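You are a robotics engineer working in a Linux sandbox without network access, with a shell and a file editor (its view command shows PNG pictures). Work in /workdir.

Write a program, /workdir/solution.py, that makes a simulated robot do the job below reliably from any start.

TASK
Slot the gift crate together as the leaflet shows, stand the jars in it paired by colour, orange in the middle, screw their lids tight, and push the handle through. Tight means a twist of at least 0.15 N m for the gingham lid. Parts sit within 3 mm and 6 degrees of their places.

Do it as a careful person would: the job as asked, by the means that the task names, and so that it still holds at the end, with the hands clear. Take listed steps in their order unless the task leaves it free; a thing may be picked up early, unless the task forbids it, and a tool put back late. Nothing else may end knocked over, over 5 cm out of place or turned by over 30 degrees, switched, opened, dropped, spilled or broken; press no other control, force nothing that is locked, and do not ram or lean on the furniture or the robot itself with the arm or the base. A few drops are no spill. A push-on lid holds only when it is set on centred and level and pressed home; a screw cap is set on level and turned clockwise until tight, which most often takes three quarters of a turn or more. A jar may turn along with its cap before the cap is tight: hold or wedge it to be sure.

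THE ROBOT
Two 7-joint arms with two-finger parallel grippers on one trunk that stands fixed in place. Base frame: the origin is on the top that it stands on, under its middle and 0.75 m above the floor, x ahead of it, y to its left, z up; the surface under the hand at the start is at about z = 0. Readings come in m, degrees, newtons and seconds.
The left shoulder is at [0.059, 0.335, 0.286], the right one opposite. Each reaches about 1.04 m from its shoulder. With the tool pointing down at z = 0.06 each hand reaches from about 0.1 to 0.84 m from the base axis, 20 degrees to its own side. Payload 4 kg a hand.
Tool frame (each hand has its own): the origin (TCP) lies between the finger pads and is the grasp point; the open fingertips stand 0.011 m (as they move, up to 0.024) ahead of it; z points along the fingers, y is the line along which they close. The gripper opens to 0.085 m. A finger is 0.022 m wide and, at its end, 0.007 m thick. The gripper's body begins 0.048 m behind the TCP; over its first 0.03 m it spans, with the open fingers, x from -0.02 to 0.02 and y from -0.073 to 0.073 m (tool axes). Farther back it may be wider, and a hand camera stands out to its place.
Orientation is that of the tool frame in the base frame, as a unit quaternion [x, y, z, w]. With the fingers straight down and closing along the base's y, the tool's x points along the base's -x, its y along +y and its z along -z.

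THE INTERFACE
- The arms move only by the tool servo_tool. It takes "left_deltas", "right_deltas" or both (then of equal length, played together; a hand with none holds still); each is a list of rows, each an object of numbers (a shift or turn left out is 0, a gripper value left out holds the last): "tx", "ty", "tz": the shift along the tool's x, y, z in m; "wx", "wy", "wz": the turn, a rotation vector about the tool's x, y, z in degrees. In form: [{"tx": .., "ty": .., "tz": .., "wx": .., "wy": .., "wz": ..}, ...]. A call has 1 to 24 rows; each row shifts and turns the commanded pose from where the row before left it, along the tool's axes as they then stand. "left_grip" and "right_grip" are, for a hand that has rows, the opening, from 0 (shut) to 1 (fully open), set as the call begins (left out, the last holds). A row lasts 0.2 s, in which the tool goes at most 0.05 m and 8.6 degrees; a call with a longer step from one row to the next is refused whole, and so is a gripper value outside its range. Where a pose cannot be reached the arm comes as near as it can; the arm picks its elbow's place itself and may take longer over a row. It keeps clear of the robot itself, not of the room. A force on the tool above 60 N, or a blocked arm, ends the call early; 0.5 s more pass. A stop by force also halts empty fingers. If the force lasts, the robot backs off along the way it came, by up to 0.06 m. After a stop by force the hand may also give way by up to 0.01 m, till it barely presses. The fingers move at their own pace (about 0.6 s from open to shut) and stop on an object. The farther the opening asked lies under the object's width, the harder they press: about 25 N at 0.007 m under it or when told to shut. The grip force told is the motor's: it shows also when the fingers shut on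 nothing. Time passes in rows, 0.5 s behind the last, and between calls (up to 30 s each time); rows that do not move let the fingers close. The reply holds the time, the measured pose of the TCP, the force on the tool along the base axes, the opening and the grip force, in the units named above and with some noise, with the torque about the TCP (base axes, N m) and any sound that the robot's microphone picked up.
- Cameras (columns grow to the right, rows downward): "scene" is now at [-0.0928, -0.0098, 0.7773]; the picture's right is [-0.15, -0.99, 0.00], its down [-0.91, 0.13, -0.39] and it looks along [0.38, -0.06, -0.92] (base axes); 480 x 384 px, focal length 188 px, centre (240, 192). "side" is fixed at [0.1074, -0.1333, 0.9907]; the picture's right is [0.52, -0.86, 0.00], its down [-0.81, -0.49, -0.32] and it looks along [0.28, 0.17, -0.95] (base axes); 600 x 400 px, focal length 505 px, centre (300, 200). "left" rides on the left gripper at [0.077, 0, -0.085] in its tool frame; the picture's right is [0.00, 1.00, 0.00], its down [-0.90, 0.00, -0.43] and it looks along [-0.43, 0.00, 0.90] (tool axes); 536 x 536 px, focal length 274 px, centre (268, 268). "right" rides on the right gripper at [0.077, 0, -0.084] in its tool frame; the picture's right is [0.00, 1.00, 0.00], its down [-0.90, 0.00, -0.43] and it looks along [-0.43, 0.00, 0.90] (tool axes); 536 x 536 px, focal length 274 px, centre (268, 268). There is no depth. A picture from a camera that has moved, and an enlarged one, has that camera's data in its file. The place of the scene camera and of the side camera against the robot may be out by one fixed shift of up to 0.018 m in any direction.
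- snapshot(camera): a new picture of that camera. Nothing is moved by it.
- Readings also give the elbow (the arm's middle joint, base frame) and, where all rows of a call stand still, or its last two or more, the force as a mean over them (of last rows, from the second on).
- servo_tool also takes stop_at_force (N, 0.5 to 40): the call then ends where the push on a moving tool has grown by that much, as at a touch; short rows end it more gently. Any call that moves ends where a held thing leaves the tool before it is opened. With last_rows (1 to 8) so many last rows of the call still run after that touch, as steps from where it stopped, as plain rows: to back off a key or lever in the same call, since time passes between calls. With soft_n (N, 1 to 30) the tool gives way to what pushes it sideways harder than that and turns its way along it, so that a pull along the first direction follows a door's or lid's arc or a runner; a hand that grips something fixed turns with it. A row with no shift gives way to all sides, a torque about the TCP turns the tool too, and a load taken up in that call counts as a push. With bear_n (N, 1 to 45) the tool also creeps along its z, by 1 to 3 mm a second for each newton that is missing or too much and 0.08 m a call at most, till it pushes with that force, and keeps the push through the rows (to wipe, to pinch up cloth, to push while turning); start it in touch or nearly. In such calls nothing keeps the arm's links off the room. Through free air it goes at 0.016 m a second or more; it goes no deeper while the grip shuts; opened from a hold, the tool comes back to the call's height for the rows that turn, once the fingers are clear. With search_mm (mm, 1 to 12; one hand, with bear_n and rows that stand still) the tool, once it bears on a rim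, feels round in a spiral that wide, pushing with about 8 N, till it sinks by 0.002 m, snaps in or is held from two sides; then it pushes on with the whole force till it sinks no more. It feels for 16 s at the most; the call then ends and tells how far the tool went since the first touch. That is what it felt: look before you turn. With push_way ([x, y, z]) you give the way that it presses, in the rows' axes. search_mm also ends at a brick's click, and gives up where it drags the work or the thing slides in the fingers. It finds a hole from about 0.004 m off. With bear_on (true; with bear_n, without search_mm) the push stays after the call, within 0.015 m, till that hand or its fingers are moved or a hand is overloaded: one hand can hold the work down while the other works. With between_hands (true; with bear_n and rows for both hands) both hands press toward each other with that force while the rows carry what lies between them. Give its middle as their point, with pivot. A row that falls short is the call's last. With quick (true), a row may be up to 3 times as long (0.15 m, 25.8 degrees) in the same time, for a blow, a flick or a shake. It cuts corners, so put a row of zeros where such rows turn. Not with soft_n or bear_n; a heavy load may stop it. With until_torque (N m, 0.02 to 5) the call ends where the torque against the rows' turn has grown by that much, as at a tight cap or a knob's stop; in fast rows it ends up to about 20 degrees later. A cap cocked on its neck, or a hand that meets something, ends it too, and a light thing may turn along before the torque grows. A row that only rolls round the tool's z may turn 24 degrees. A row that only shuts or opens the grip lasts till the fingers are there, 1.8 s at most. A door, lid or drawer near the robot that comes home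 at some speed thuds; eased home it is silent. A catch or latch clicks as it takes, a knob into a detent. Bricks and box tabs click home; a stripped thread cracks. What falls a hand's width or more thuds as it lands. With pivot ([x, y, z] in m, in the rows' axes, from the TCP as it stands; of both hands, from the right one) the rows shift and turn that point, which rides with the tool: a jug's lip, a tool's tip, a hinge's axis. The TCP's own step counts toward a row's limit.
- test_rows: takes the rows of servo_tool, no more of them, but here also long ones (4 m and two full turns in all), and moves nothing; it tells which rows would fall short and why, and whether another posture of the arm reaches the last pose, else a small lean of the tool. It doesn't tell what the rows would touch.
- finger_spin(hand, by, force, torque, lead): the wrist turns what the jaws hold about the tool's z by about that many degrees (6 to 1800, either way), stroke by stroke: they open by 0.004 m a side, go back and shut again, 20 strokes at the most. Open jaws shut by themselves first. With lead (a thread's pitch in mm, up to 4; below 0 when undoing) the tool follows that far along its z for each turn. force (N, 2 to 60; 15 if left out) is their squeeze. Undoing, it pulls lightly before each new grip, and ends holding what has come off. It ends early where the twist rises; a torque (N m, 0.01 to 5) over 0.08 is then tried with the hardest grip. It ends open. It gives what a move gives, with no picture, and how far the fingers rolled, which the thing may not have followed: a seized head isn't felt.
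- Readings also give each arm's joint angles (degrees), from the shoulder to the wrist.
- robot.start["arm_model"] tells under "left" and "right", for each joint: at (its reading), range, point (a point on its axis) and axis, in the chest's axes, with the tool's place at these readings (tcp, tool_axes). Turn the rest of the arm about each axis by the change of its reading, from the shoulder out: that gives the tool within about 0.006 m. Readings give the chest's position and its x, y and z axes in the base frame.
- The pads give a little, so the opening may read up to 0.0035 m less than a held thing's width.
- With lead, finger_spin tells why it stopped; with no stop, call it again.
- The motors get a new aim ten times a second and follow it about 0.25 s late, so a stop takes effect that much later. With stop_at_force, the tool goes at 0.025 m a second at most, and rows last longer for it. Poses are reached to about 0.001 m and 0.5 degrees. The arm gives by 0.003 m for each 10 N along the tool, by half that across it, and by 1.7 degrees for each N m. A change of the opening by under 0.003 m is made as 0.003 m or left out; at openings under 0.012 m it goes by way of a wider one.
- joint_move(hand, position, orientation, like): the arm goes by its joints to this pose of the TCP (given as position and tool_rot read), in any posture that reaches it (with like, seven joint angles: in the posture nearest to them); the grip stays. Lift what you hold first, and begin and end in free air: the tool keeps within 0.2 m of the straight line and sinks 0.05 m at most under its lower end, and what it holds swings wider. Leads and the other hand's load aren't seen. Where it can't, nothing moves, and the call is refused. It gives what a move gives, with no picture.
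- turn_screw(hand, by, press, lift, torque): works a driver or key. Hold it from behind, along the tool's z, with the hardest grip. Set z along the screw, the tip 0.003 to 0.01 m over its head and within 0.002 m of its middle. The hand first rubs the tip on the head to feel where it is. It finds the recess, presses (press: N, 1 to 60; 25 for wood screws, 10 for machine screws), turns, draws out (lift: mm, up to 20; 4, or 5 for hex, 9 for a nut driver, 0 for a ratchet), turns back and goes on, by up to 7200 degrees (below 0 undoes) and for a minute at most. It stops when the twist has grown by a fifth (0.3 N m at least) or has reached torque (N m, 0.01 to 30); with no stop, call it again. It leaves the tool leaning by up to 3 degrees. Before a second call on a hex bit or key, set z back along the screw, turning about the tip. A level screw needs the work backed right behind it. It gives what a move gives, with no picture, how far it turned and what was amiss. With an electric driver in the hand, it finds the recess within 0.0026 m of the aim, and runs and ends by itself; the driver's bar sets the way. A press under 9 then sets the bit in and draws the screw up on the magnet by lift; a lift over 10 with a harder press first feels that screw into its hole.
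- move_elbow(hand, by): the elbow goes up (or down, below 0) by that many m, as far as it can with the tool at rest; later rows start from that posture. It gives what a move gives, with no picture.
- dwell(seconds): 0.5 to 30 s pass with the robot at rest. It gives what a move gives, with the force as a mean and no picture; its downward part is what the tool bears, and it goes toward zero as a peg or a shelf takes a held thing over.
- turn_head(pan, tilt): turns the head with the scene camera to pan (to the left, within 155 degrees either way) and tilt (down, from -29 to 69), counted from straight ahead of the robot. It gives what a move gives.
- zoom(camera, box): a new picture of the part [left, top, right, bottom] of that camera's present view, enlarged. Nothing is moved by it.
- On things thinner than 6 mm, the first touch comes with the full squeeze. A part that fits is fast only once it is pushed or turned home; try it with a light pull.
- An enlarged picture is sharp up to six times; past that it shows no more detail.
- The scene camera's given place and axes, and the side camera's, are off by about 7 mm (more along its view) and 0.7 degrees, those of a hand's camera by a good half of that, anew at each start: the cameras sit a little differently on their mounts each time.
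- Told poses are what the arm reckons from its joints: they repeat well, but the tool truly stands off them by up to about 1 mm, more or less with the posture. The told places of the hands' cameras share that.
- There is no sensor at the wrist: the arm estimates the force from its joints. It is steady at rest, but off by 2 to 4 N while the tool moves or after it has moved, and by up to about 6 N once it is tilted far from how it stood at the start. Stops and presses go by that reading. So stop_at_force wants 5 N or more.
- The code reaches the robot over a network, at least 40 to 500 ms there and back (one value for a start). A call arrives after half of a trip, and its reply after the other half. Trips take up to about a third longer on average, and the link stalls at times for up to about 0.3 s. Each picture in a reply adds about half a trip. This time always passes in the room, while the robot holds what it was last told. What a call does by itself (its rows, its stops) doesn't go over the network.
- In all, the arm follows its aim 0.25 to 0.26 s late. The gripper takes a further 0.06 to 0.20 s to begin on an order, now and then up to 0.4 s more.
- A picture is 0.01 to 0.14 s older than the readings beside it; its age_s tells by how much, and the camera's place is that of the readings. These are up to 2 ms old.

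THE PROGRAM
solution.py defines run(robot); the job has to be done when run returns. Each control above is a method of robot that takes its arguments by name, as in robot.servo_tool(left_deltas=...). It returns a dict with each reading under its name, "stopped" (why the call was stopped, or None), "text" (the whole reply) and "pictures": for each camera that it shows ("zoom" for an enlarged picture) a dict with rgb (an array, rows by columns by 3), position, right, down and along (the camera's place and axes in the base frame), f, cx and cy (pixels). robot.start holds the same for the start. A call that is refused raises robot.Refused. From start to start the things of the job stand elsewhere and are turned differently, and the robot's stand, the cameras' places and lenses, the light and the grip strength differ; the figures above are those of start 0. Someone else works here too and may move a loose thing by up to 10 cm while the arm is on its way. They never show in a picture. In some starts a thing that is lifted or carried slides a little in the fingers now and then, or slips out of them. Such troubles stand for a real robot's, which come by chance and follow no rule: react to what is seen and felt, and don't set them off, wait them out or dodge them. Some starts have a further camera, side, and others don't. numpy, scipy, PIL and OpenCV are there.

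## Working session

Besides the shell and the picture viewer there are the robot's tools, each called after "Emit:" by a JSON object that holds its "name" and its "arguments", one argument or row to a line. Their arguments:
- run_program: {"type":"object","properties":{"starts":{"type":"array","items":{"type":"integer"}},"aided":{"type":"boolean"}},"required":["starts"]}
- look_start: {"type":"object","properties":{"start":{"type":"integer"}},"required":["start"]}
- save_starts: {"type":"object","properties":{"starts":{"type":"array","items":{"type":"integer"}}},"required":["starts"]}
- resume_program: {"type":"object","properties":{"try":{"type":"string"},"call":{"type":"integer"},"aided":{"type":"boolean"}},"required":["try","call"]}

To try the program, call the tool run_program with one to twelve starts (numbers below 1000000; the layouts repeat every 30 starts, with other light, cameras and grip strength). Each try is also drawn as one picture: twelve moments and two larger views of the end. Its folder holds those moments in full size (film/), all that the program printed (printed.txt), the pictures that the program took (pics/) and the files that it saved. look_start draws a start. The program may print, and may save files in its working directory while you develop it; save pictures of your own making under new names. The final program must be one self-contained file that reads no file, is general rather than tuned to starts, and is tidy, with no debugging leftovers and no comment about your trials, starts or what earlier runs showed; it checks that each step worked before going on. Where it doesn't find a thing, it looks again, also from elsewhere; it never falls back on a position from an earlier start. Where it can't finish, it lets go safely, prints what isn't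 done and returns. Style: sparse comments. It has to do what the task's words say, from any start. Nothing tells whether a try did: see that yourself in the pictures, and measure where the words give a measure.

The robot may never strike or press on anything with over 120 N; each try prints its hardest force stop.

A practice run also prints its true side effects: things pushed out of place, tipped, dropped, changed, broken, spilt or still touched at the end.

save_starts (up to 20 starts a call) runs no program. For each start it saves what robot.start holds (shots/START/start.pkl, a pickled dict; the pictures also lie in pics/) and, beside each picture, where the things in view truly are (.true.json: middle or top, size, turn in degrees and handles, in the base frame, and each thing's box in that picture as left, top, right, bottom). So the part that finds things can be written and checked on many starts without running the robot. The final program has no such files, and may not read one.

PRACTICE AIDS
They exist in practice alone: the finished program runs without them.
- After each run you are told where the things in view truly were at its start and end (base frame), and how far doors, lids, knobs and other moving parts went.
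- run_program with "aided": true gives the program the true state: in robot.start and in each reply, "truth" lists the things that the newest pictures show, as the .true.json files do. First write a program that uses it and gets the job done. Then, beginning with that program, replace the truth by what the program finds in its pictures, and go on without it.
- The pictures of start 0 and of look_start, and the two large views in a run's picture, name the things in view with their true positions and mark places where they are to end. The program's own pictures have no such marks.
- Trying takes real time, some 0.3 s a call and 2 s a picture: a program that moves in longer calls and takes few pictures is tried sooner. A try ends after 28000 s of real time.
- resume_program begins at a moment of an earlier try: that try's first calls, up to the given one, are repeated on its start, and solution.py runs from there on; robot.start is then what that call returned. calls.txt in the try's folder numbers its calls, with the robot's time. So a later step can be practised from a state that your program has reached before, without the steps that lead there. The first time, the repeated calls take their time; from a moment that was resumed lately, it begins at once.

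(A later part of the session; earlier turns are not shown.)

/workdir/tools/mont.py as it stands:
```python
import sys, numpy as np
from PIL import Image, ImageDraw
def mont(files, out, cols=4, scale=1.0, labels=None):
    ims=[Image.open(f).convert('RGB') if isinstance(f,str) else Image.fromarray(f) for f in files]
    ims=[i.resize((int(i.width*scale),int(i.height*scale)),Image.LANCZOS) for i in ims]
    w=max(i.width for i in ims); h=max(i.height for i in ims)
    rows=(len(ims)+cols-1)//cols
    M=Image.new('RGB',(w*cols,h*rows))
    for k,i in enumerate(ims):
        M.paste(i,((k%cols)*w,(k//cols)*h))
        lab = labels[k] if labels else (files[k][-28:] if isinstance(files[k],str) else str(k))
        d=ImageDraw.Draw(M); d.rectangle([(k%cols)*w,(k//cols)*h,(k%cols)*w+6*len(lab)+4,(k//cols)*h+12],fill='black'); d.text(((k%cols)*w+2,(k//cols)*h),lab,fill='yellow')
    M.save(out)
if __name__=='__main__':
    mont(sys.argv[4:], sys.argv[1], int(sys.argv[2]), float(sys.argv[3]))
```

```bash
cd /workdir && python3 - <<'EOF'
import json,glob,pickle
home={(0.292, 0.22),(0.348, 0.22),(0.515, 0.0),(0.463, 0.27),(0.515, 0.27),(0.361, -0.17),(0.437, -0.33),(0.513, -0.25),(0.437, -0.25),(0.513, -0.17),(0.437, -0.17),(0.513, -0.33),(0.408, 0.27),(0.455, -0.07),(0.455, 0.07)}
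for s in range(40):
    seen={}
    for f in glob.glob(f'shots/{s}/pics/*.true.json'):
        for t in json.load(open(f))['things']:
            seen[(t['name'],tuple(t['centre']))]=t
    print('==',s,len(seen))
    for k in sorted(seen):
        t=seen[k]
        if tuple(t['centre'][:2]) in home and t['yaw'] in (-90,0): continue
        print('   ',t['name'],t['centre'],t['yaw'],t['tilt'],t['foot_top_z'])
EOF
python3 tools/mont.py v/m0.png 3 1.0 shots/{0,1,2,3,4,5,6,7,8}/pics/000_side.png
```

```text
== 0 16
    gingham lid [0.194, -0.117, 0.006] -24.0 0 [0.0, 0.011]
    long divider [0.224, 0.283, 0.009] -76.0 99 [0.0, 0.018]
    short divider [0.21, 0.05, 0.015] -120.0 0 [0.0, 0.03]
    short divider [0.568, -0.056, 0.004] -87.0 90 [0.0, 0.008]
== 1 16
    gingham lid [0.185, -0.085, 0.006] -119.0 0 [0.0, 0.011]
    little grape jam jar [0.57, -0.338, 0.031] -118.0 14 [-0.001, 0.063]
== 2 16
    gingham lid [0.256, -0.157, 0.015] 28.0 0 [0.009, 0.02]
    little apricot jam jar [0.612, -0.32, 0.026] -132.0 0 [0.0, 0.052]
    little cherry jam jar [0.535, -0.19, 0.035] 116.0 0 [0.009, 0.061]
    short divider [0.207, 0.137, 0.015] 98.0 0 [0.0, 0.03]
== 3 16
    gingham lid [0.207, -0.107, 0.006] 61.0 0 [0.0, 0.011]
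    little apricot jam jar [0.507, -0.259, 0.035] 92.0 0 [0.009, 0.061]
    little cherry jam jar [0.522, -0.184, 0.035] 3.0 0 [0.009, 0.061]
    short divider [0.227, 0.051, 0.015] -72.0 0 [0.0, 0.03]
== 4 16
    gingham lid [0.196, -0.176, 0.006] 12.0 0 [0.0, 0.011]
    gingham lid [0.36, -0.155, 0.015] -143.0 0 [0.009, 0.02]
    little apricot jam jar [0.533, -0.238, 0.035] -67.0 0 [0.009, 0.061]
== 5 16
    gingham lid [0.276, -0.142, 0.015] -72.0 0 [0.009, 0.02]
    little cherry jam jar [0.514, -0.189, 0.035] 79.0 0 [0.009, 0.061]
    short divider [0.417, 0.121, 0.024] 177.0 0 [0.009, 0.039]
== 6 16
    gingham lid [0.251, -0.176, 0.015] 83.0 0 [0.009, 0.02]
    little apricot jam jar [0.608, -0.316, 0.026] 179.0 0 [0.0, 0.052]
    little cherry jam jar [0.532, -0.198, 0.035] 91.0 0 [0.009, 0.061]
    short divider [0.177, 0.142, 0.015] 21.0 0 [0.0, 0.03]
    short divider [0.385, -0.122, 0.024] 3.0 0 [0.009, 0.039]
== 7 16
    gingham lid [0.242, -0.194, 0.012] -113.0 19 [-0.002, 0.027]
    little cherry jam jar [0.453, -0.226, 0.035] 0.0 0 [0.009, 0.061]
    little cherry jam jar [0.513, -0.162, 0.035] -33.0 0 [0.009, 0.061]
    little grape jam jar [0.577, -0.329, 0.03] -165.0 14 [0.0, 0.061]
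== 8 16
    gingham lid [0.202, -0.049, 0.006] -28.0 0 [0.0, 0.011]
    little cherry jam jar [0.524, -0.173, 0.035] 44.0 0 [0.009, 0.061]
    short divider [0.481, 0.015, 0.024] -87.0 0 [0.009, 0.039]
== 9 16
    gingham lid [0.262, -0.172, 0.015] -3.0 0 [0.009, 0.02]
    little cherry jam jar [0.504, -0.176, 0.035] -36.0 0 [0.009, 0.061]
    short divider [0.243, 0.156, 0.015] -90.0 0 [0.0, 0.03]
== 10 16
    gingham lid [0.189, -0.181, 0.006] -18.0 0 [0.0, 0.011]
    little apricot jam jar [0.535, -0.24, 0.035] 90.0 0 [0.009, 0.061]
    little cherry jam jar [0.506, -0.143, 0.035] 24.0 0 [0.009, 0.061]
    long divider [0.381, 0.276, 0.024] -86.0 0 [0.009, 0.039]
== 11 16
    gingham lid [0.238, -0.185, 0.011] -57.0 16 [-0.002, 0.025]
    little apricot jam jar [0.518, -0.214, 0.035] 13.0 0 [0.009, 0.061]
    little cherry jam jar [0.434, -0.234, 0.035] 71.0 0 [0.009, 0.061]
    little cherry jam jar [0.512, -0.145, 0.035] -105.0 0 [0.009, 0.061]
    long divider [0.318, 0.328, 0.024] -179.0 0 [0.009, 0.039]
== 12 16
    gingham lid [0.18, -0.108, 0.006] 108.0 0 [0.0, 0.011]
    little apricot jam jar [0.505, -0.234, 0.035] -91.0 0 [0.009, 0.061]
    little cherry jam jar [0.427, -0.261, 0.035] 131.0 0 [0.009, 0.061]
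    little grape jam jar [0.439, -0.184, 0.035] 95.0 0 [0.009, 0.061]
    short divider [0.568, -0.074, 0.004] -92.0 90 [0.0, 0.008]
== 13 16
    gingham lid [0.244, -0.169, 0.013] 164.0 21 [-0.002, 0.027]
    little cherry jam jar [0.531, -0.182, 0.035] 145.0 0 [0.009, 0.061]
    little grape jam jar [0.616, -0.339, 0.026] -100.0 0 [0.0, 0.052]
    short divider [0.489, 0.098, 0.013] 74.0 90 [0.009, 0.017]
    short divider [0.566, -0.028, 0.004] -89.0 90 [0.0, 0.008]
== 14 16
    crate end [0.192, 0.22, 0.072] -90.0 0 [0.009, 0.135]
    crate end [0.248, 0.22, 0.072] -90.0 0 [0.009, 0.135]
    crate handle [0.415, 0.0, 0.023] 0.0 90 [0.017, 0.029]
    crate side [0.363, 0.27, 0.028] -90.0 0 [0.009, 0.047]
    crate side [0.415, 0.27, 0.028] -90.0 0 [0.009, 0.047]
    gingham lid [0.177, -0.183, 0.015] -58.0 0 [0.009, 0.02]
    gingham lid [0.261, -0.17, 0.015] -90.0 0 [0.009, 0.02]
    little apricot jam jar [0.337, -0.33, 0.035] -90.0 0 [0.009, 0.061]
    little apricot jam jar [0.413, -0.25, 0.035] -90.0 0 [0.009, 0.061]
    little cherry jam jar [0.337, -0.25, 0.035] -90.0 0 [0.009, 0.061]
    little cherry jam jar [0.413, -0.17, 0.035] -90.0 0 [0.009, 0.061]
    little grape jam jar [0.337, -0.17, 0.035] -90.0 0 [0.009, 0.061]
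    little grape jam jar [0.497, -0.323, 0.026] 175.0 0 [0.0, 0.052]
    long divider [0.308, 0.27, 0.024] -90.0 0 [0.009, 0.039]
    short divider [0.355, -0.07, 0.024] -90.0 0 [0.009, 0.039]
    short divider [0.355, 0.07, 0.024] -90.0 0 [0.009, 0.039]
== 15 16
    gingham lid [0.175, -0.1, 0.006] -16.0 0 [0.0, 0.011]
    little apricot jam jar [0.533, -0.267, 0.035] 85.0 0 [0.009, 0.061]
    short divider [0.222, 0.167, 0.021] 173.0 7 [0.0, 0.042]
== 16 16
    gingham lid [0.163, -0.117, 0.006] -45.0 0 [0.0, 0.011]
    gingham lid [0.376, -0.175, 0.015] 85.0 0 [0.009, 0.02]
    little grape jam jar [0.529, -0.339, 0.035] 0.0 0 [0.009, 0.061]
    long divider [0.491, 0.27, 0.024] 89.0 0 [0.009, 0.039]
== 17 16
    gingham lid [0.246, -0.143, 0.013] -95.0 23 [-0.001, 0.027]
    gingham lid [0.35, -0.147, 0.015] -53.0 0 [0.009, 0.02]
    little cherry jam jar [0.444, -0.242, 0.035] -33.0 0 [0.009, 0.061]
    short divider [0.175, 0.14, 0.015] 10.0 0 [0.0, 0.03]
== 18 16
    gingham lid [0.266, -0.147, 0.015] 134.0 0 [0.009, 0.02]
    gingham lid [0.373, -0.159, 0.015] -51.0 0 [0.009, 0.02]
    little apricot jam jar [0.534, -0.25, 0.035] 4.0 0 [0.009, 0.061]
    little cherry jam jar [0.503, -0.188, 0.035] 172.0 0 [0.009, 0.061]
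== 19 16
    gingham lid [0.293, -0.185, 0.015] -2.0 0 [0.009, 0.02]
    little apricot jam jar [0.611, -0.316, 0.026] 110.0 0 [0.0, 0.052]
    little cherry jam jar [0.476, -0.264, 0.035] 34.0 0 [0.009, 0.061]
    little cherry jam jar [0.532, -0.181, 0.035] -119.0 0 [0.009, 0.061]
    short divider [0.46, -0.056, 0.024] -131.0 0 [0.009, 0.039]
    short divider [0.565, 0.172, 0.008] 90.0 74 [0.0, 0.016]
== 20 16
    gingham lid [0.201, -0.124, 0.006] -170.0 0 [0.0, 0.011]
    gingham lid [0.363, -0.185, 0.015] 10.0 0 [0.009, 0.02]
    little apricot jam jar [0.5, -0.253, 0.035] -25.0 0 [0.009, 0.061]
    little cherry jam jar [0.529, -0.175, 0.035] 37.0 0 [0.009, 0.061]
    little grape jam jar [0.64, -0.323, 0.026] -41.0 0 [0.0, 0.052]
    short divider [0.202, 0.121, 0.015] 86.0 0 [0.0, 0.03]
== 21 16
    gingham lid [0.289, -0.199, 0.015] -6.0 0 [0.009, 0.02]
    gingham lid [0.355, -0.147, 0.015] 104.0 0 [0.009, 0.02]
    little grape jam jar [0.433, -0.187, 0.035] -9.0 0 [0.009, 0.061]
    long divider [0.437, 0.272, 0.024] 90.0 0 [0.009, 0.039]
    short divider [0.49, 0.135, 0.024] -16.0 0 [0.009, 0.039]
== 22 16
    gingham lid [0.286, -0.17, 0.015] -90.0 0 [0.009, 0.02]
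    little apricot jam jar [0.427, -0.312, 0.035] 90.0 0 [0.009, 0.061]
    little grape jam jar [0.603, -0.328, 0.026] -75.0 0 [0.0, 0.052]
    long divider [0.237, 0.246, 0.015] 86.0 0 [0.0, 0.03]
== 23 16
    gingham lid [0.191, -0.05, 0.006] -26.0 0 [0.0, 0.011]
    gingham lid [0.36, -0.148, 0.015] 148.0 0 [0.009, 0.02]
    long divider [0.434, 0.232, 0.024] -88.0 0 [0.009, 0.039]
    short divider [0.224, 0.134, 0.021] 159.0 7 [0.0, 0.042]
== 24 16
    gingham lid [0.199, -0.11, 0.006] -66.0 0 [0.0, 0.011]
    little apricot jam jar [0.536, -0.236, 0.035] 170.0 0 [0.009, 0.061]
== 25 16
    gingham lid [0.292, -0.148, 0.015] -127.0 0 [0.009, 0.02]
    little apricot jam jar [0.505, -0.265, 0.035] -7.0 0 [0.009, 0.061]
    little cherry jam jar [0.508, -0.185, 0.035] -131.0 0 [0.009, 0.061]
    short divider [0.485, 0.064, 0.024] -94.0 0 [0.009, 0.039]
    short divider [0.541, -0.088, 0.024] 88.0 0 [0.009, 0.039]
== 26 16
    gingham lid [0.278, -0.152, 0.015] 135.0 0 [0.009, 0.02]
    gingham lid [0.361, -0.142, 0.015] -23.0 0 [0.009, 0.02]
    little apricot jam jar [0.515, -0.238, 0.035] -134.0 0 [0.009, 0.061]
    little grape jam jar [0.548, -0.329, 0.035] 147.0 0 [0.009, 0.061]
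    short divider [0.185, 0.124, 0.015] -48.0 0 [0.0, 0.03]
    short divider [0.465, -0.059, 0.025] -102.0 0 [0.01, 0.04]
== 27 16
    gingham lid [0.178, -0.156, 0.006] 111.0 0 [0.0, 0.011]
    little apricot jam jar [0.532, -0.248, 0.035] -13.0 0 [0.009, 0.061]
    short divider [0.215, 0.156, 0.02] -33.0 7 [0.0, 0.04]
    short divider [0.564, -0.093, 0.015] -86.0 0 [0.0, 0.03]
== 28 16
    gingham lid [0.259, -0.155, 0.015] 70.0 0 [0.009, 0.02]
    little cherry jam jar [0.541, -0.173, 0.035] 80.0 0 [0.009, 0.061]
    little grape jam jar [0.464, -0.183, 0.035] 9.0 0 [0.009, 0.061]
    short divider [0.182, 0.069, 0.015] -143.0 0 [0.0, 0.03]
== 29 16
    gingham lid [0.195, -0.092, 0.006] 77.0 0 [0.0, 0.011]
    little apricot jam jar [0.529, -0.267, 0.035] -90.0 0 [0.009, 0.061]
    little cherry jam jar [0.496, -0.184, 0.035] -5.0 0 [0.009, 0.061]
    little grape jam jar [0.545, -0.331, 0.035] -59.0 0 [0.009, 0.061]
    long divider [0.372, 0.223, 0.024] 89.0 0 [0.009, 0.039]
    short divider [0.436, -0.051, 0.024] 87.0 0 [0.009, 0.039]
== 30 16
    gingham lid [0.194, -0.117, 0.006] -24.0 0 [0.0, 0.011]
    long divider [0.224, 0.283, 0.009] -76.0 99 [0.0, 0.018]
    short divider [0.21, 0.05, 0.015] -120.0 0 [0.0, 0.03]
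    short divider [0.568, -0.056, 0.004] -87.0 90 [0.0, 0.008]
== 31 16
    gingham lid [0.185, -0.085, 0.006] -119.0 0 [0.0, 0.011]
    little grape jam jar [0.57, -0.338, 0.031] -118.0 14 [-0.001, 0.063]
== 32 16
    gingham lid [0.256, -0.157, 0.015] 28.0 0 [0.009, 0.02]
    little apricot jam jar [0.612, -0.32, 0.026] -132.0 0 [0.0, 0.052]
    little cherry jam jar [0.535, -0.19, 0.035] 116.0 0 [0.009, 0.061]
    short divider [0.207, 0.137, 0.015] 98.0 0 [0.0, 0.03]
== 33 16
    gingham lid [0.207, -0.107, 0.006] 61.0 0 [0.0, 0.011]
    little apricot jam jar [0.507, -0.259, 0.035] 92.0 0 [0.009, 0.061]
    little cherry jam jar [0.522, -0.184, 0.035] 3.0 0 [0.009, 0.061]
    short divider [0.227, 0.051, 0.015] -72.0 0 [0.0, 0.03]
== 34 16
    gingham lid [0.196, -0.176, 0.006] 12.0 0 [0.0, 0.011]
    gingham lid [0.36, -0.155, 0.015] -143.0 0 [0.009, 0.02]
    little apricot jam jar [0.533, -0.238, 0.035] -67.0 0 [0.009, 0.061]
== 35 16
    gingham lid [0.276, -0.142, 0.015] -72.0 0 [0.009, 0.02]
    little cherry jam jar [0.514, -0.189, 0.035] 79.0 0 [0.009, 0.061]
    short divider [0.417, 0.121, 0.024] 177.0 0 [0.009, 0.039]
== 36 16
    gingham lid [0.251, -0.176, 0.015] 83.0 0 [0.009, 0.02]
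    little apricot jam jar [0.608, -0.316, 0.026] 179.0 0 [0.0, 0.052]
    little cherry jam jar [0.532, -0.198, 0.035] 91.0 0 [0.009, 0.061]
    short divider [0.177, 0.142, 0.015] 21.0 0 [0.0, 0.03]
    short divider [0.385, -0.122, 0.024] 3.0 0 [0.009, 0.039]
== 37 16
    gingham lid [0.242, -0.194, 0.012] -113.0 19 [-0.002, 0.027]
    little cherry jam jar [0.453, -0.226, 0.035] 0.0 0 [0.009, 0.061]
    little cherry jam jar [0.513, -0.162, 0.035] -33.0 0 [0.009, 0.061]
    little grape jam jar [0.577, -0.329, 0.03] -165.0 14 [0.0, 0.061]
== 38 16
    gingham lid [0.202, -0.049, 0.006] -28.0 0 [0.0, 0.011]
    little cherry jam jar [0.524, -0.173, 0.035] 44.0 0 [0.009, 0.061]
    short divider [0.481, 0.015, 0.024] -87.0 0 [0.009, 0.039]
== 39 16
    gingham lid [0.262, -0.172, 0.015] -3.0 0 [0.009, 0.02]
    little cherry jam jar [0.504, -0.176, 0.035] -36.0 0 [0.009, 0.061]
    short divider [0.243, 0.156, 0.015] -90.0 0 [0.0, 0.03]
```

View /workdir/v/m0.png

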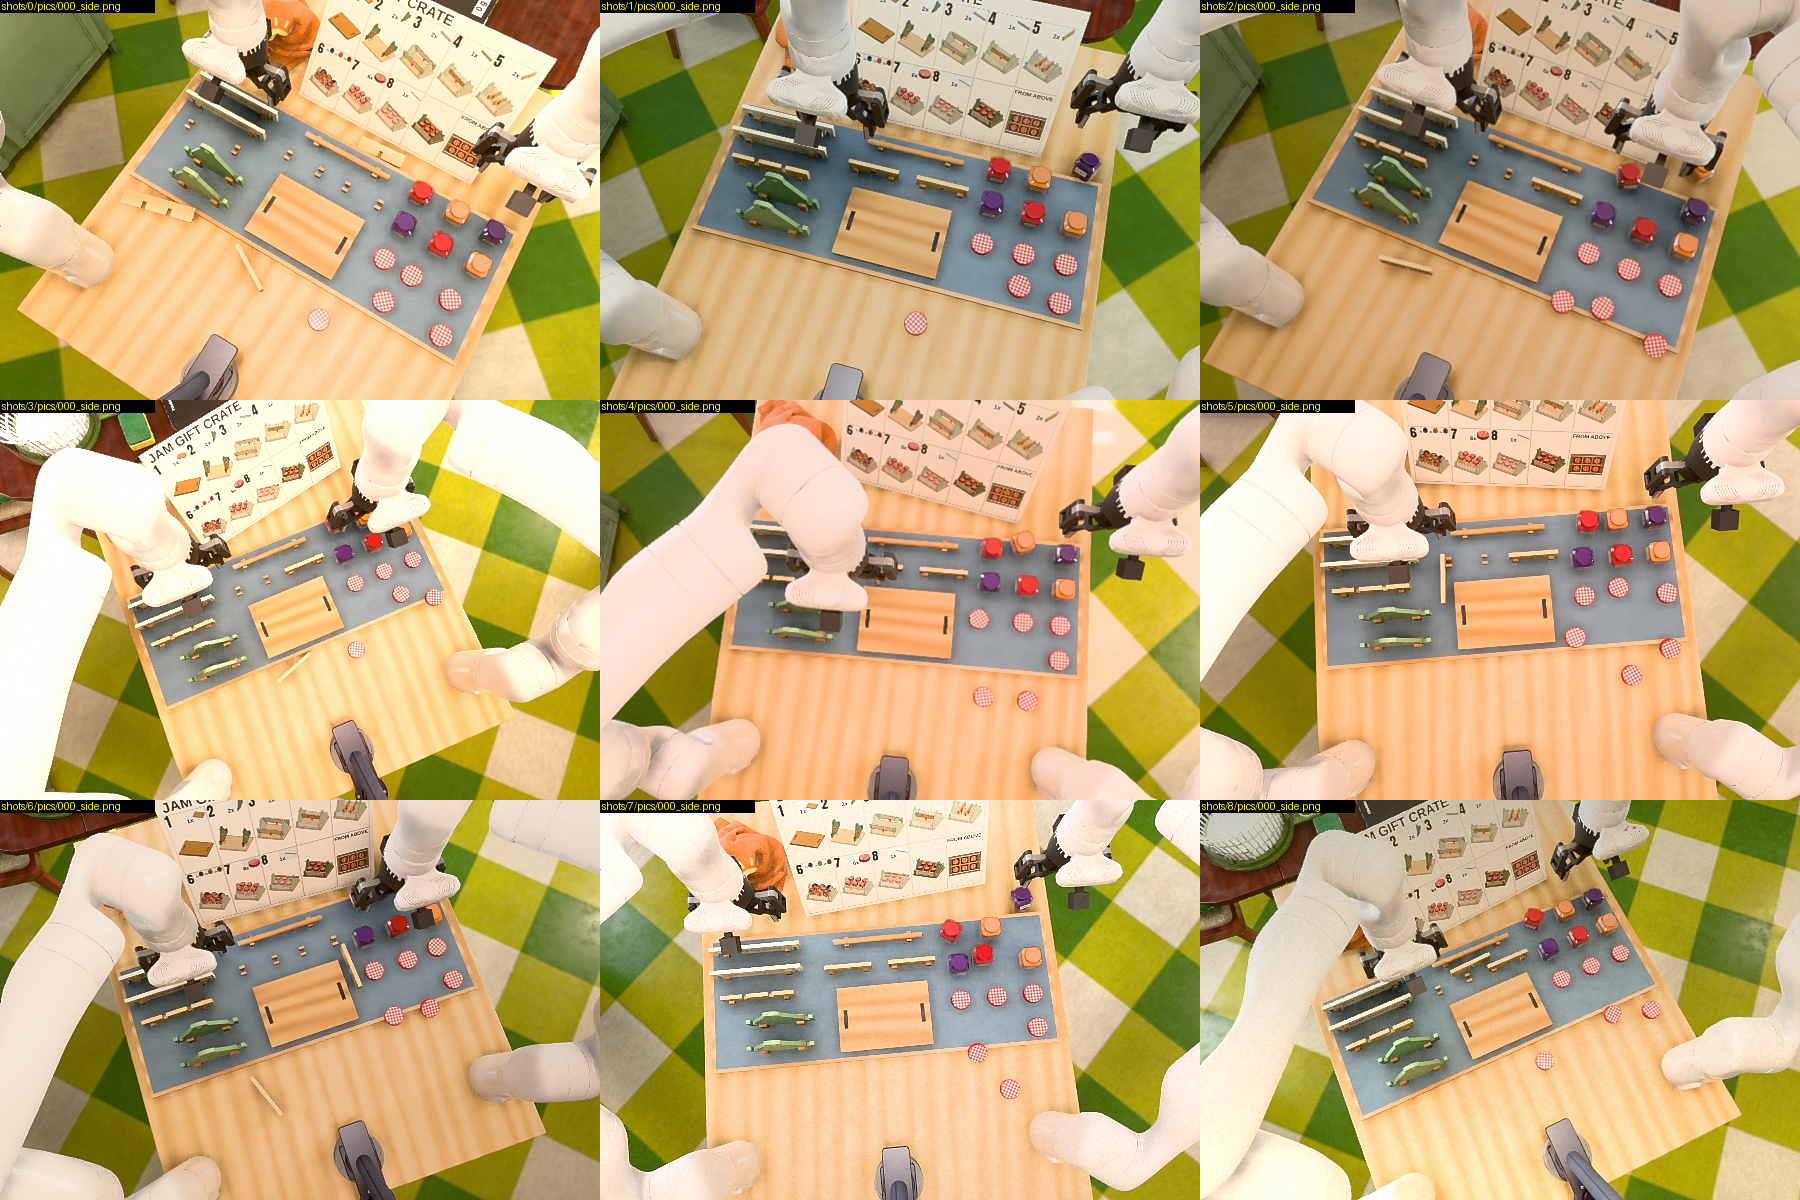

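```bash
cd /workdir && mkdir -p src && cat > src/base0.py <<'EOF'
import numpy as np, cv2, pickle
from scipy.spatial.transform import Rotation as Rot

def down(yaw=0.0, pitch=0.0, roll=0.0):
    return (Rot.from_euler('z', yaw, degrees=True) * Rot.from_euler('y', pitch, degrees=True)* Rot.from_euler('x', roll, degrees=True) * Rot.from_quat([0, 1, 0, 0]))

class Arm:
    def __init__(s, robot, name):
        s.r, s.n = robot, name
        s.read(robot.start)
        s.p, s.R = s.mp.copy(), s.mR
    def read(s, rep):
        s.rep = rep
        s.mp = np.array(rep[s.n + '_position']); s.mR = Rot.from_quat(rep[s.n + '_tool_rot'])
        s.f = np.array(rep[s.n + '_force']); s.open = rep[s.n + '_opening']
    def rows(s, p, R, step=0.045, turn=8.0):
        p = np.array(p, float)
        rv = (s.R.inv() * R).as_rotvec()
        n = int(max(1, np.ceil(np.linalg.norm(p - s.p) / step), np.ceil(np.degrees(np.linalg.norm(rv)) / turn)))
        out = []
        for k in range(n):
            Rk = s.R * Rot.from_rotvec(rv * k / n)
            t = Rk.inv().apply((p - s.p) / n); w = np.degrees(rv / n)
            out.append(dict(tx=float(t[0]), ty=float(t[1]), tz=float(t[2]), wx=float(w[0]), wy=float(w[1]), wz=float(w[2])))
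        return out
    def go(s, p, R=None, grip=None, step=0.045, turn=8.0, **kw):
        R = s.R if R is None else R
        rows = s.rows(p, R, step, turn)
        while rows:
            a = {s.n + '_deltas': rows[:24]}; rows = rows[24:]
            if grip is not None: a[s.n + '_grip'] = grip
            rep = s.r.servo_tool(**a, **kw)
            s.read(rep)
            if rep['stopped']:
                print('STOP', rep['stopped']); s.p, s.R = s.mp.copy(), s.mR
                return rep
        s.p, s.R = np.array(p, float), R
        return rep
EOF
cat src/base0.py > solution.py; cat >> solution.py <<'EOF'

def run(robot):
    L, R = Arm(robot, 'left'), Arm(robot, 'right')
    rep = R.go([0.45, -0.38, 0.33])
    print(rep['text']); print(rep.keys(), rep['pictures'].keys())
    rep = L.go([0.45, 0.38, 0.33])
    print(rep['text'])
    rep = robot.turn_head(pan=0, tilt=45)
    print(rep['text'], rep['pictures'].keys())
    robot.snapshot(camera='scene')
    robot.zoom(camera='scene', box=[180, 110, 320, 220])
    rep = R.go([0.55, -0.05, 0.3], down(0, -10))
    rep = robot.snapshot(camera='right')
    print(rep['text'])
    rep = R.go([0.55, -0.05, 0.3], down(180-181, -35))
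    rep = robot.snapshot(camera='right')
    rep = R.go([0.45, -0.38, 0.33], down())
    for p, o in [([0.33, 0.0, 0.15], down()), ([0.40, 0.22, 0.2], down(0, 10)), ([0.2, 0.22, 0.15], down(0, -30)), ([0.52, 0.27, 0.15], down(0, -20)), ([0.5, 0.0, 0.15], down(0, -20))]:
        L.go([L.p[0], L.p[1], 0.27])
        L.go([p[0], p[1], 0.27], o)
        rep = L.go(p, o)
        print(rep['text'])
        robot.snapshot(camera='left')
    L.go([L.p[0], L.p[1], 0.27])
    L.go([0.45, 0.38, 0.33], down())
    for p, o in [([0.36, -0.25, 0.12], down()), ([0.45, -0.25, 0.12], down(0, -20))]:
        rep = R.go(p, o)
        robot.snapshot(camera='right')
EOF
```

```text
(no output)
```

Emit:
{"name": "run_program", "arguments": {
  "starts": [4],
  "aided": true
}}

```text
start 4: the program ran to its end; ended at 55 s after 36 calls; force stops 0; side effects: none; picture: runs/003_start4/film.png
truly, at the start (base frame, m): crate end middle [0.348, 0.22, 0.072], turned -90.0 degrees; crate side middle [0.515, 0.27, 0.028], turned -90.0 degrees; short divider middle [0.455, 0.07, 0.024], turned -90.0 degrees; crate end middle [0.292, 0.22, 0.072], turned -90.0 degrees; crate side middle [0.463, 0.27, 0.028], turned -90.0 degrees; short divider middle [0.455, -0.07, 0.024], turned -90.0 degrees; long divider middle [0.408, 0.27, 0.024], turned -90.0 degrees; little cherry jam jar middle [0.513, -0.17, 0.035], turned -90.0 degrees; little cherry jam jar middle [0.437, -0.25, 0.035], turned -90.0 degrees; little apricot jam jar middle [0.533, -0.238, 0.035], turned -67.0 degrees; little apricot jam jar middle [0.437, -0.33, 0.035], turned -90.0 degrees; little grape jam jar middle [0.513, -0.33, 0.035], turned -90.0 degrees; little grape jam jar middle [0.437, -0.17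, 0.035], turned -90.0 degrees; crate handle middle [0.515, 0.0, 0.023], turned 0.0 degrees; gingham lid middle [0.36, -0.155, 0.015], turned -143.0 degrees; gingham lid middle [0.196, -0.176, 0.006], turned 12.0 degrees
truly, at the end (base frame, m): crate end middle [0.348, 0.22, 0.072], turned -90.0 degrees; crate side middle [0.515, 0.27, 0.028], turned -90.0 degrees; short divider middle [0.455, 0.07, 0.024], turned -90.0 degrees; crate end middle [0.292, 0.22, 0.072], turned -90.0 degrees; crate side middle [0.463, 0.27, 0.028], turned -90.0 degrees; short divider middle [0.455, -0.07, 0.024], turned -90.0 degrees; long divider middle [0.408, 0.27, 0.024], turned -90.0 degrees; little cherry jam jar middle [0.513, -0.17, 0.035], turned -90.0 degrees; little cherry jam jar middle [0.437, -0.25, 0.035], turned -90.0 degrees; little apricot jam jar middle [0.533, -0.238, 0.035], turned -67.0 degrees; little apricot jam jar middle [0.437, -0.33, 0.035], turned -90.0 degrees; little grape jam jar middle [0.513, -0.33, 0.035], turned -90.0 degrees; little grape jam jar middle [0.437, -0.17, 0.035], turned -90.0 degrees; crate handle middle [0.515, 0.0, 0.023], turned 0.0 degrees; gingham lid middle [0.36, -0.155, 0.015], turned -143.0 degrees; gingham lid middle [0.196, -0.176, 0.006], turned 12.0 degrees
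ft_tool_rot: [0.0, 0.967, -0.001, 0.256]
left_force: [-3.5, 0.5, -1.3]
left_torque: [-0.02, -0.64, -0.02]
left_opening: 0.0852
left_gripper_force: 0.0
left_joint angles: [8.7, -38.4, -38.2, 145.0, -3.2, 44.7, 137.0]
left_elbow: [-0.1999, 0.377, 0.6131]
left hand out of reach, approached as far as the arm can: row 2 (row 2: joint 4 at its end (1 is at the shoulder); short by 0.038 m and 0.0 degrees)
right_position: [0.45, -0.3794, 0.3304]
right_tool_rot: [-0.001, 1.0, -0.002, -0.001]
right_force: [0.5, 1.0, -0.9]
right_torque: [-0.11, 0.27, -0.19]
right_opening: 0.0852
right_gripper_force: 0.1
right_joint angles: [-53.8, 24.4, -69.2, 87.5, 23.0, 84.0, 163.9]
right_elbow: [0.1518, -0.472, 0.6709]
left joints allow a turn about the tool's z of: [0.0, -260.0]
chest position: [-0.0001, -0.0, 0.2858]
chest axes: [[1.0, 0.0, 0.0], [0.0, 1.0, 0.0], [0.0, 0.0, 1.0]]
head pan, tilt: [0.1, 45.0]
time_s: 38.4
left_position: [0.5202, 0.2706, 0.2278]
left_tool_rot: [0.0, 0.985, 0.002, 0.174]
left_force: [-1.2, 0.8, -0.7]
left_torque: [-0.05, -0.22, -0.04]
left_opening: 0.0852
left_gripper_force: 0.1
left_joint angles: [9.1, 13.6, -0.4, 110.5, 5.9, 36.3, 166.4]
left_elbow: [0.159, 0.3199, 0.6951]
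right_position: [0.4499, -0.3793, 0.3305]
right_tool_rot: [-0.001, 1.0, -0.002, -0.001]
right_force: [0.3, 0.9, -1.1]
right_torque: [-0.07, 0.26, -0.2]
right_opening: 0.0852
right_gripper_force: 0.1
right_joint angles: [-53.8, 24.4, -69.2, 87.6, 23.0, 83.9, 163.9]
right_elbow: [0.1522, -0.4711, 0.6709]
left joints allow a turn about the tool's z of: [60.0, -360.0]
chest position: [-0.0001, -0.0, 0.2858]
chest axes: [[1.0, 0.0, 0.0], [0.0, 1.0, 0.0], [0.0, 0.0, 1.0]]
head pan, tilt: [0.1, 45.0]
time_s: 44.2
left_position: [0.4995, 0.0003, 0.2278]
left_tool_rot: [0.0, 0.985, 0.002, 0.175]
left_force: [-2.1, 1.3, -1.5]
left_torque: [-0.14, -0.52, -0.1]
left_opening: 0.0852
left_gripper_force: 0.1
left_joint angles: [38.9, 27.2, -8.5, 90.0, 23.7, 51.3, 120.9]
left_elbow: [0.2131, 0.2141, 0.6601]
right_position: [0.45, -0.3794, 0.3305]
right_tool_rot: [-0.001, 1.0, -0.002, -0.001]
right_force: [0.3, 1.0, -1.2]
right_torque: [-0.05, 0.24, -0.2]
right_opening: 0.0852
right_gripper_force: 0.1
right_joint angles: [-53.8, 24.4, -69.2, 87.5, 23.0, 83.9, 163.9]
right_elbow: [0.1521, -0.4722, 0.671]
left joints allow a turn about the tool's z of: [80.0, -360.0]
chest position: [-0.0001, -0.0, 0.2858]
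chest axes: [[1.0, 0.0, 0.0], [0.0, 1.0, 0.0], [0.0, 0.0, 1.0]]
head pan, tilt: [0.1, 45.0]
```

```bash
cd /workdir && ls runs/003_start4 runs/003_start4/pics; cat runs/003_start4/calls.txt | cut -c1-200; head -c 5000 runs/003_start4/printed.txt
```

```text
runs/003_start4:
calls.txt
film
film.png
pics
printed.txt
solution.py

runs/003_start4/pics:
000_left.json
000_left.png
000_right.json
000_right.png
000_scene.json
000_scene.png
000_side.json
000_side.png
005_scene.json
005_scene.png
006_zoom.json
006_zoom.png
008_right.json
008_right.png
011_right.json
011_right.png
017_left.json
017_left.png
022_left.json
022_left.png
027_left.json
027_left.png
032_left.json
032_left.png
037_left.json
037_left.png
042_right.json
042_right.png
044_right.json
044_right.png
1 1.3 s servo_tool
2 4.0 s servo_tool
3 5.5 s turn_head
4 5.8 s snapshot
5 6.3 s zoom
6 9.6 s servo_tool
7 10.0 s snapshot
8 12.5 s servo_tool
9 12.9 s snapshot
10 15.7 s servo_tool
11 17.0 s servo_tool
12 19.7 s servo_tool
13 21.2 s servo_tool
14 21.5 s snapshot
15 23.1 s servo_tool
16 25.1 s servo_tool
17 26.4 s servo_tool
18 26.7 s snapshot
19 28.2 s servo_tool
20 30.4 s servo_tool
21 32.4 s servo_tool
22 32.7 s snapshot
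23 34.3 s servo_tool
24 37.0 s servo_tool
25 38.4 s servo_tool
26 38.7 s snapshot
27 40.3 s servo_tool
28 42.8 s servo_tool
29 44.2 s servo_tool
30 44.5 s snapshot
31 46.9 s servo_tool
32 50.1 s servo_tool
33 52.4 s servo_tool
34 52.7 s snapshot
35 54.4 s servo_tool
36 54.7 s snapshot
time_s: 1.3
left_position: [0.3642, 0.094, 0.3507]
left_tool_rot: [0.0, 1.0, 0.0, 0.0]
left_force: [-0.2, 0.1, -0.3]
left_torque: [-0.07, -0.02, 0.06]
left_opening: 0.0852
left_gripper_force: 0.0
left_joint angles: [21.8, 11.1, -19.6, 86.8, 3.7, 82.8, 138.4]
left_elbow: [0.1349, 0.3061, 0.6992]
right_position: [0.4494, -0.3802, 0.3302]
right_tool_rot: [0.001, 1.0, 0.002, 0.002]
right_force: [0.4, -0.5, -0.2]
right_torque: [0.08, 0.29, -0.05]
right_opening: 0.0852
right_gripper_force: 0.1
right_joint angles: [-56.0, 26.3, -73.7, 87.9, 25.2, 84.5, 161.5]
right_elbow: [0.153, -0.4858, 0.6658]
right joints allow a turn about the tool's z of: [360.0, -50.0]
chest position: [-0.0001, -0.0, 0.2858]
chest axes: [[1.0, 0.0, 0.0], [0.0, 1.0, 0.0], [0.0, 0.0, 1.0]]
head pan, tilt: [5.0, 61.0]
dict_keys(['stopped', 'text', 'time_s', 'left_position', 'left_tool_rot', 'left_force', 'left_torque', 'left_opening', 'left_gripper_force', 'left_joint angles', 'left_elbow', 'right_position', 'right_tool_rot', 'right_force', 'right_torque', 'right_opening', 'right_gripper_force', 'right_joint angles', 'right_elbow', "right joints allow a turn about the tool's z of", 'chest position', 'chest axes', 'head pan, tilt', 'truth', 'pictures']) dict_keys([])
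time_s: 4.0
left_position: [0.4498, 0.3802, 0.3299]
left_tool_rot: [0.001, 1.0, -0.002, 0.0]
left_force: [0.4, 0.2, -0.9]
left_torque: [-0.02, -0.11, 0.05]
left_opening: 0.0852
left_gripper_force: 0.1
left_joint angles: [-42.1, 16.6, -46.0, 88.1, 11.8, 80.4, 175.4]
left_elbow: [0.1412, 0.4131, 0.69]
right_position: [0.4496, -0.3797, 0.33]
right_tool_rot: [0.001, 1.0, 0.0, 0.001]
right_force: [0.5, -0.6, 0.0]
right_torque: [0.1, 0.29, -0.03]
right_opening: 0.0852
right_gripper_force: 0.0
right_joint angles: [-55.7, 26.3, -73.5, 87.8, 25.3, 84.6, 161.3]
right_elbow: [0.154, -0.4852, 0.6661]
left joints allow a turn about the tool's z of: [0.0, -360.0]
chest position: [-0.0001, -0.0, 0.2858]
chest axes: [[1.0, 0.0, 0.0], [0.0, 1.0, 0.0], [0.0, 0.0, 1.0]]
head pan, tilt: [5.0, 61.0]
time_s: 5.5
left_position: [0.4498, 0.3802, 0.3298]
left_tool_rot: [0.0, 1.0, 0.0, 0.0]
left_force: [0.2, -0.7, -0.5]
left_torque: [0.11, -0.14, 0.03]
left_opening: 0.0852
left_gripper_force: 0.0
left_joint angles: [-41.8, 16.5, -45.7, 88.1, 11.9, 80.4, 175.3]
left_elbow: [0.141, 0.4121, 0.6912]
right_position: [0.4496, -0.3797, 0.3301]
right_tool_rot: [0.001, 1.0, 0.0, 0.001]
right_force: [0.4, -0.5, 0.1]
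right_torque: [0.09, 0.28, -0.04]
right_opening: 0.0852
right_gripper_force: 0.1
right_joint angles: [-55.6, 26.3, -73.5, 87.8, 25.3, 84.6, 161.3]
right_elbow: [0.154, -0.4852, 0.6661]
chest position: [-0.0001, -0.0, 0.2858]
chest axes: [[1.0, 0.0, 0.0], [0.0, 1.0, 0.0], [0.0, 0.0, 1.0]]
head pan, tilt: [0.1, 45.0] dict_keys([])
taken
time_s: 21.2
left_position: [0.3297, 0.0002, 0.149]
left_tool_rot: [0.0, 1.0, 0.001, -0.001]
left_force: [0.1, 2.1, 0.5]
left_torque: [-0.38, -0.15, 0.16]
left_opening: 0.0852
left_gripper_force: 0.0
left_joint angles: [21.2, 34.0, -44.0, 102.8, 28.3, 54.9, 102.9]
left_elbow: [0.279, 0.2529, 0.6371]
right_position: [0.45, -0.3794, 0.3305]
right_tool_rot: [-0.001, 1.0, -0.002, -0.001]
right_force: [-0.1, 0.6, -0.5]
right_torque: [-0.05, 0.15, -0.21]
right_opening: 0.0852
right_gripper_force: 0.1
right_joint angles: [-53.8, 24.4, -69.2, 87.5, 23.0, 84.0, 163.9]
right_elbow: [0.152, -0.472, 0.671]
left joints allow a turn about the tool's z of: [110.0, -360.0]
chest position: [-0.0001, -0.0, 0.2858]
chest axes: [[1.0, 0.0, 0.0], [0.0, 1.0, 0.0], [0.0, 0.0, 1.0]]
head pan, tilt: [0.1, 45.0]
time_s: 26.4
left_position: [0.3997, 0.2202, 0.1997]
left_tool_rot: [0.0, 0.996, 0.0, -0.089]
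left_force: [0.8, 1.0, -0.6]
left_torque: [-0.3, -0.21, 0.01]
left_opening: 0.0852
left_gripper_force: 0.1
left_joint angles: [-18.1, 28.7, -48.5, 102.0, 17.6, 68.5, 143.7]
left_elbow: [0.246, 0.3989, 0.6571]
right_position: [0.4499, -0.3794, 0.3305]
right_tool_rot: [-0.001, 1.0, -0.002, -0.001]
right_force: [0.1, 0.7, -0.6]
right_torque: [-0.06, 0.2, -0.2]
right_opening: 0.0852
right_gripper_force: 0.0
right_joint angles: [-53.8, 24.4, -69.2, 87.6, 23.0, 83.9, 163.9]
right_elbow: [0.152, -0.4708, 0.671]
left joints allow a turn about the tool's z of: [80.0, -360.0]
chest position: [-0.0001, -0.0, 0.2858]
chest axes: [[1.0, 0.0, 0.0], [0.0, 1.0, 0.0], [0.0, 0.0, 1.0]]
head pan, tilt: [0.1, 45.0]
time_s: 32.4
left_position: [0.1999, 0.2197, 0.228]
left_tool_rot: [0.0, 0.967, -0.001, 0.256]
left_force: [-3.5, 0.5, -1.3]
left_torque: [-0.02, -0.64, -0.02]
left_opening: 0.0852
left_gripper_force: 0.0
left_joint angles: [8.7, -38.4, -38.2, 145.0, -3.2, 44.7, 137.0]
left_elbow: [-0.1999, 0.377, 0.6131]
left hand out of reach, approached as far as the arm can: row 2 (row 2: joint 4 at its end (1 is at the shoulder); short by 0.038 m and 0.0 degrees)
right_position: [0.45, -0.3794, 0.3304]
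right_tool_rot: [-0.001, 1.0, -0.002, -0.001]
right_force: [0.5, 1.0, -0.9]
right_torque: [-0.11, 0.27, -0.19]
right_ope
```

View /workdir/runs/003_start4/film.png

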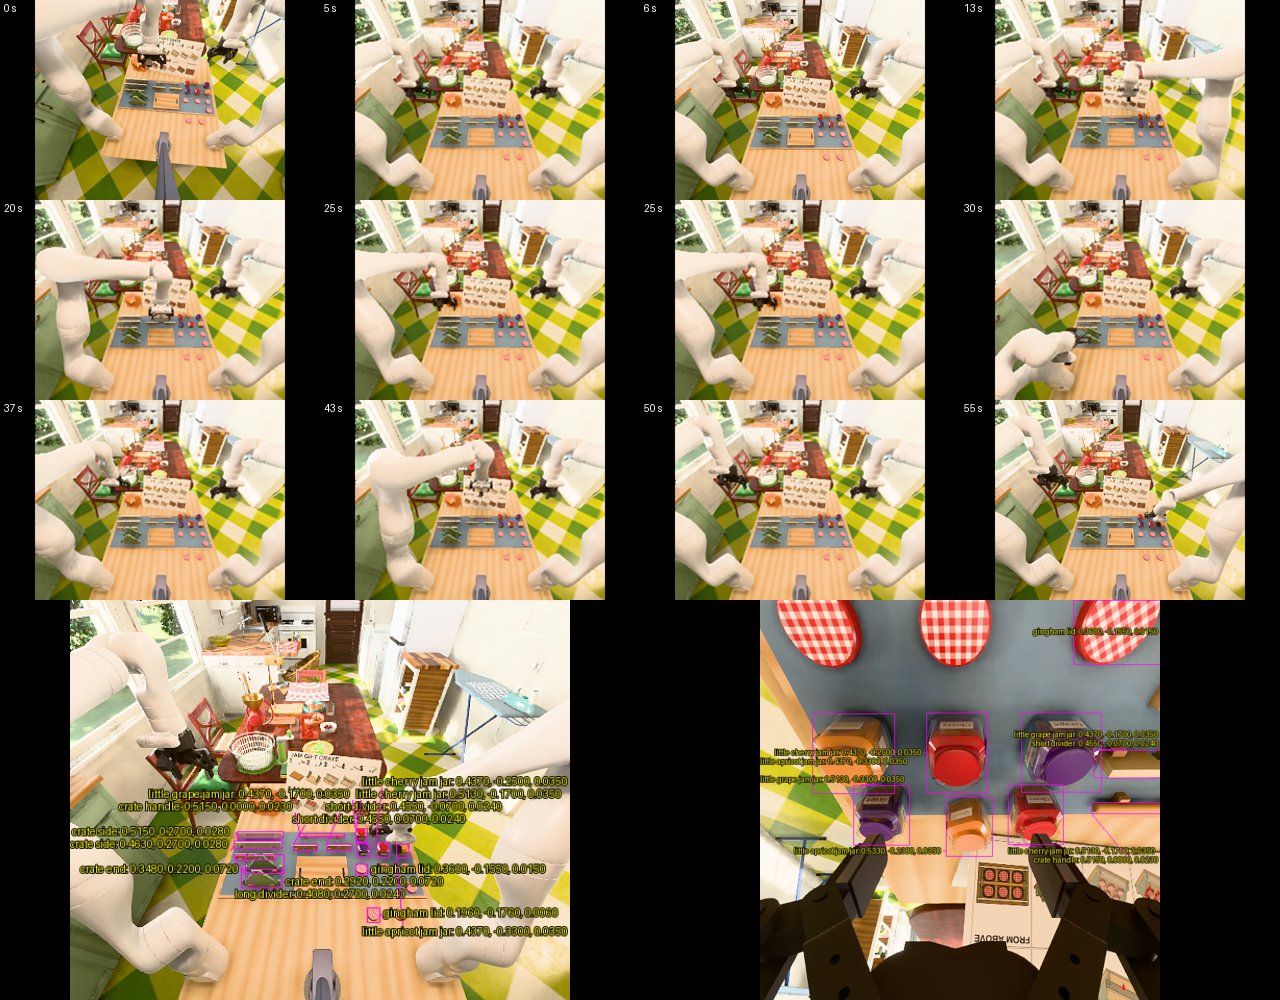

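```bash
cd /workdir && python3 - <<'EOF'
from PIL import Image
p='runs/003_start4/pics/'
a=Image.open(p+'008_right.png').rotate(180).resize((1072,1072),Image.LANCZOS); a.save('v/a.png')
a=Image.open(p+'011_right.png').rotate(180).resize((1072,1072),Image.LANCZOS); a.save('v/b.png')
print(Image.open(p+'006_zoom.png').size)
EOF
cat runs/003_start4/pics/006_zoom.json; python3 tools/mont.py v/m0.png 3 1.0 runs/003_start4/pics/{017,022,027,032,037}_left.png runs/003_start4/pics/042_right.png
```

```text
(480, 384)
{"position": [-0.0601, 0.0001, 0.8104], "right": [0.0009, -1.0, 0.0], "down": [-0.7068, -0.0007, -0.7074], "along": [0.7074, 0.0007, -0.7068], "f": 733.7, "cx": 205.7, "cy": 284.6, "age_s": 0.018}
```

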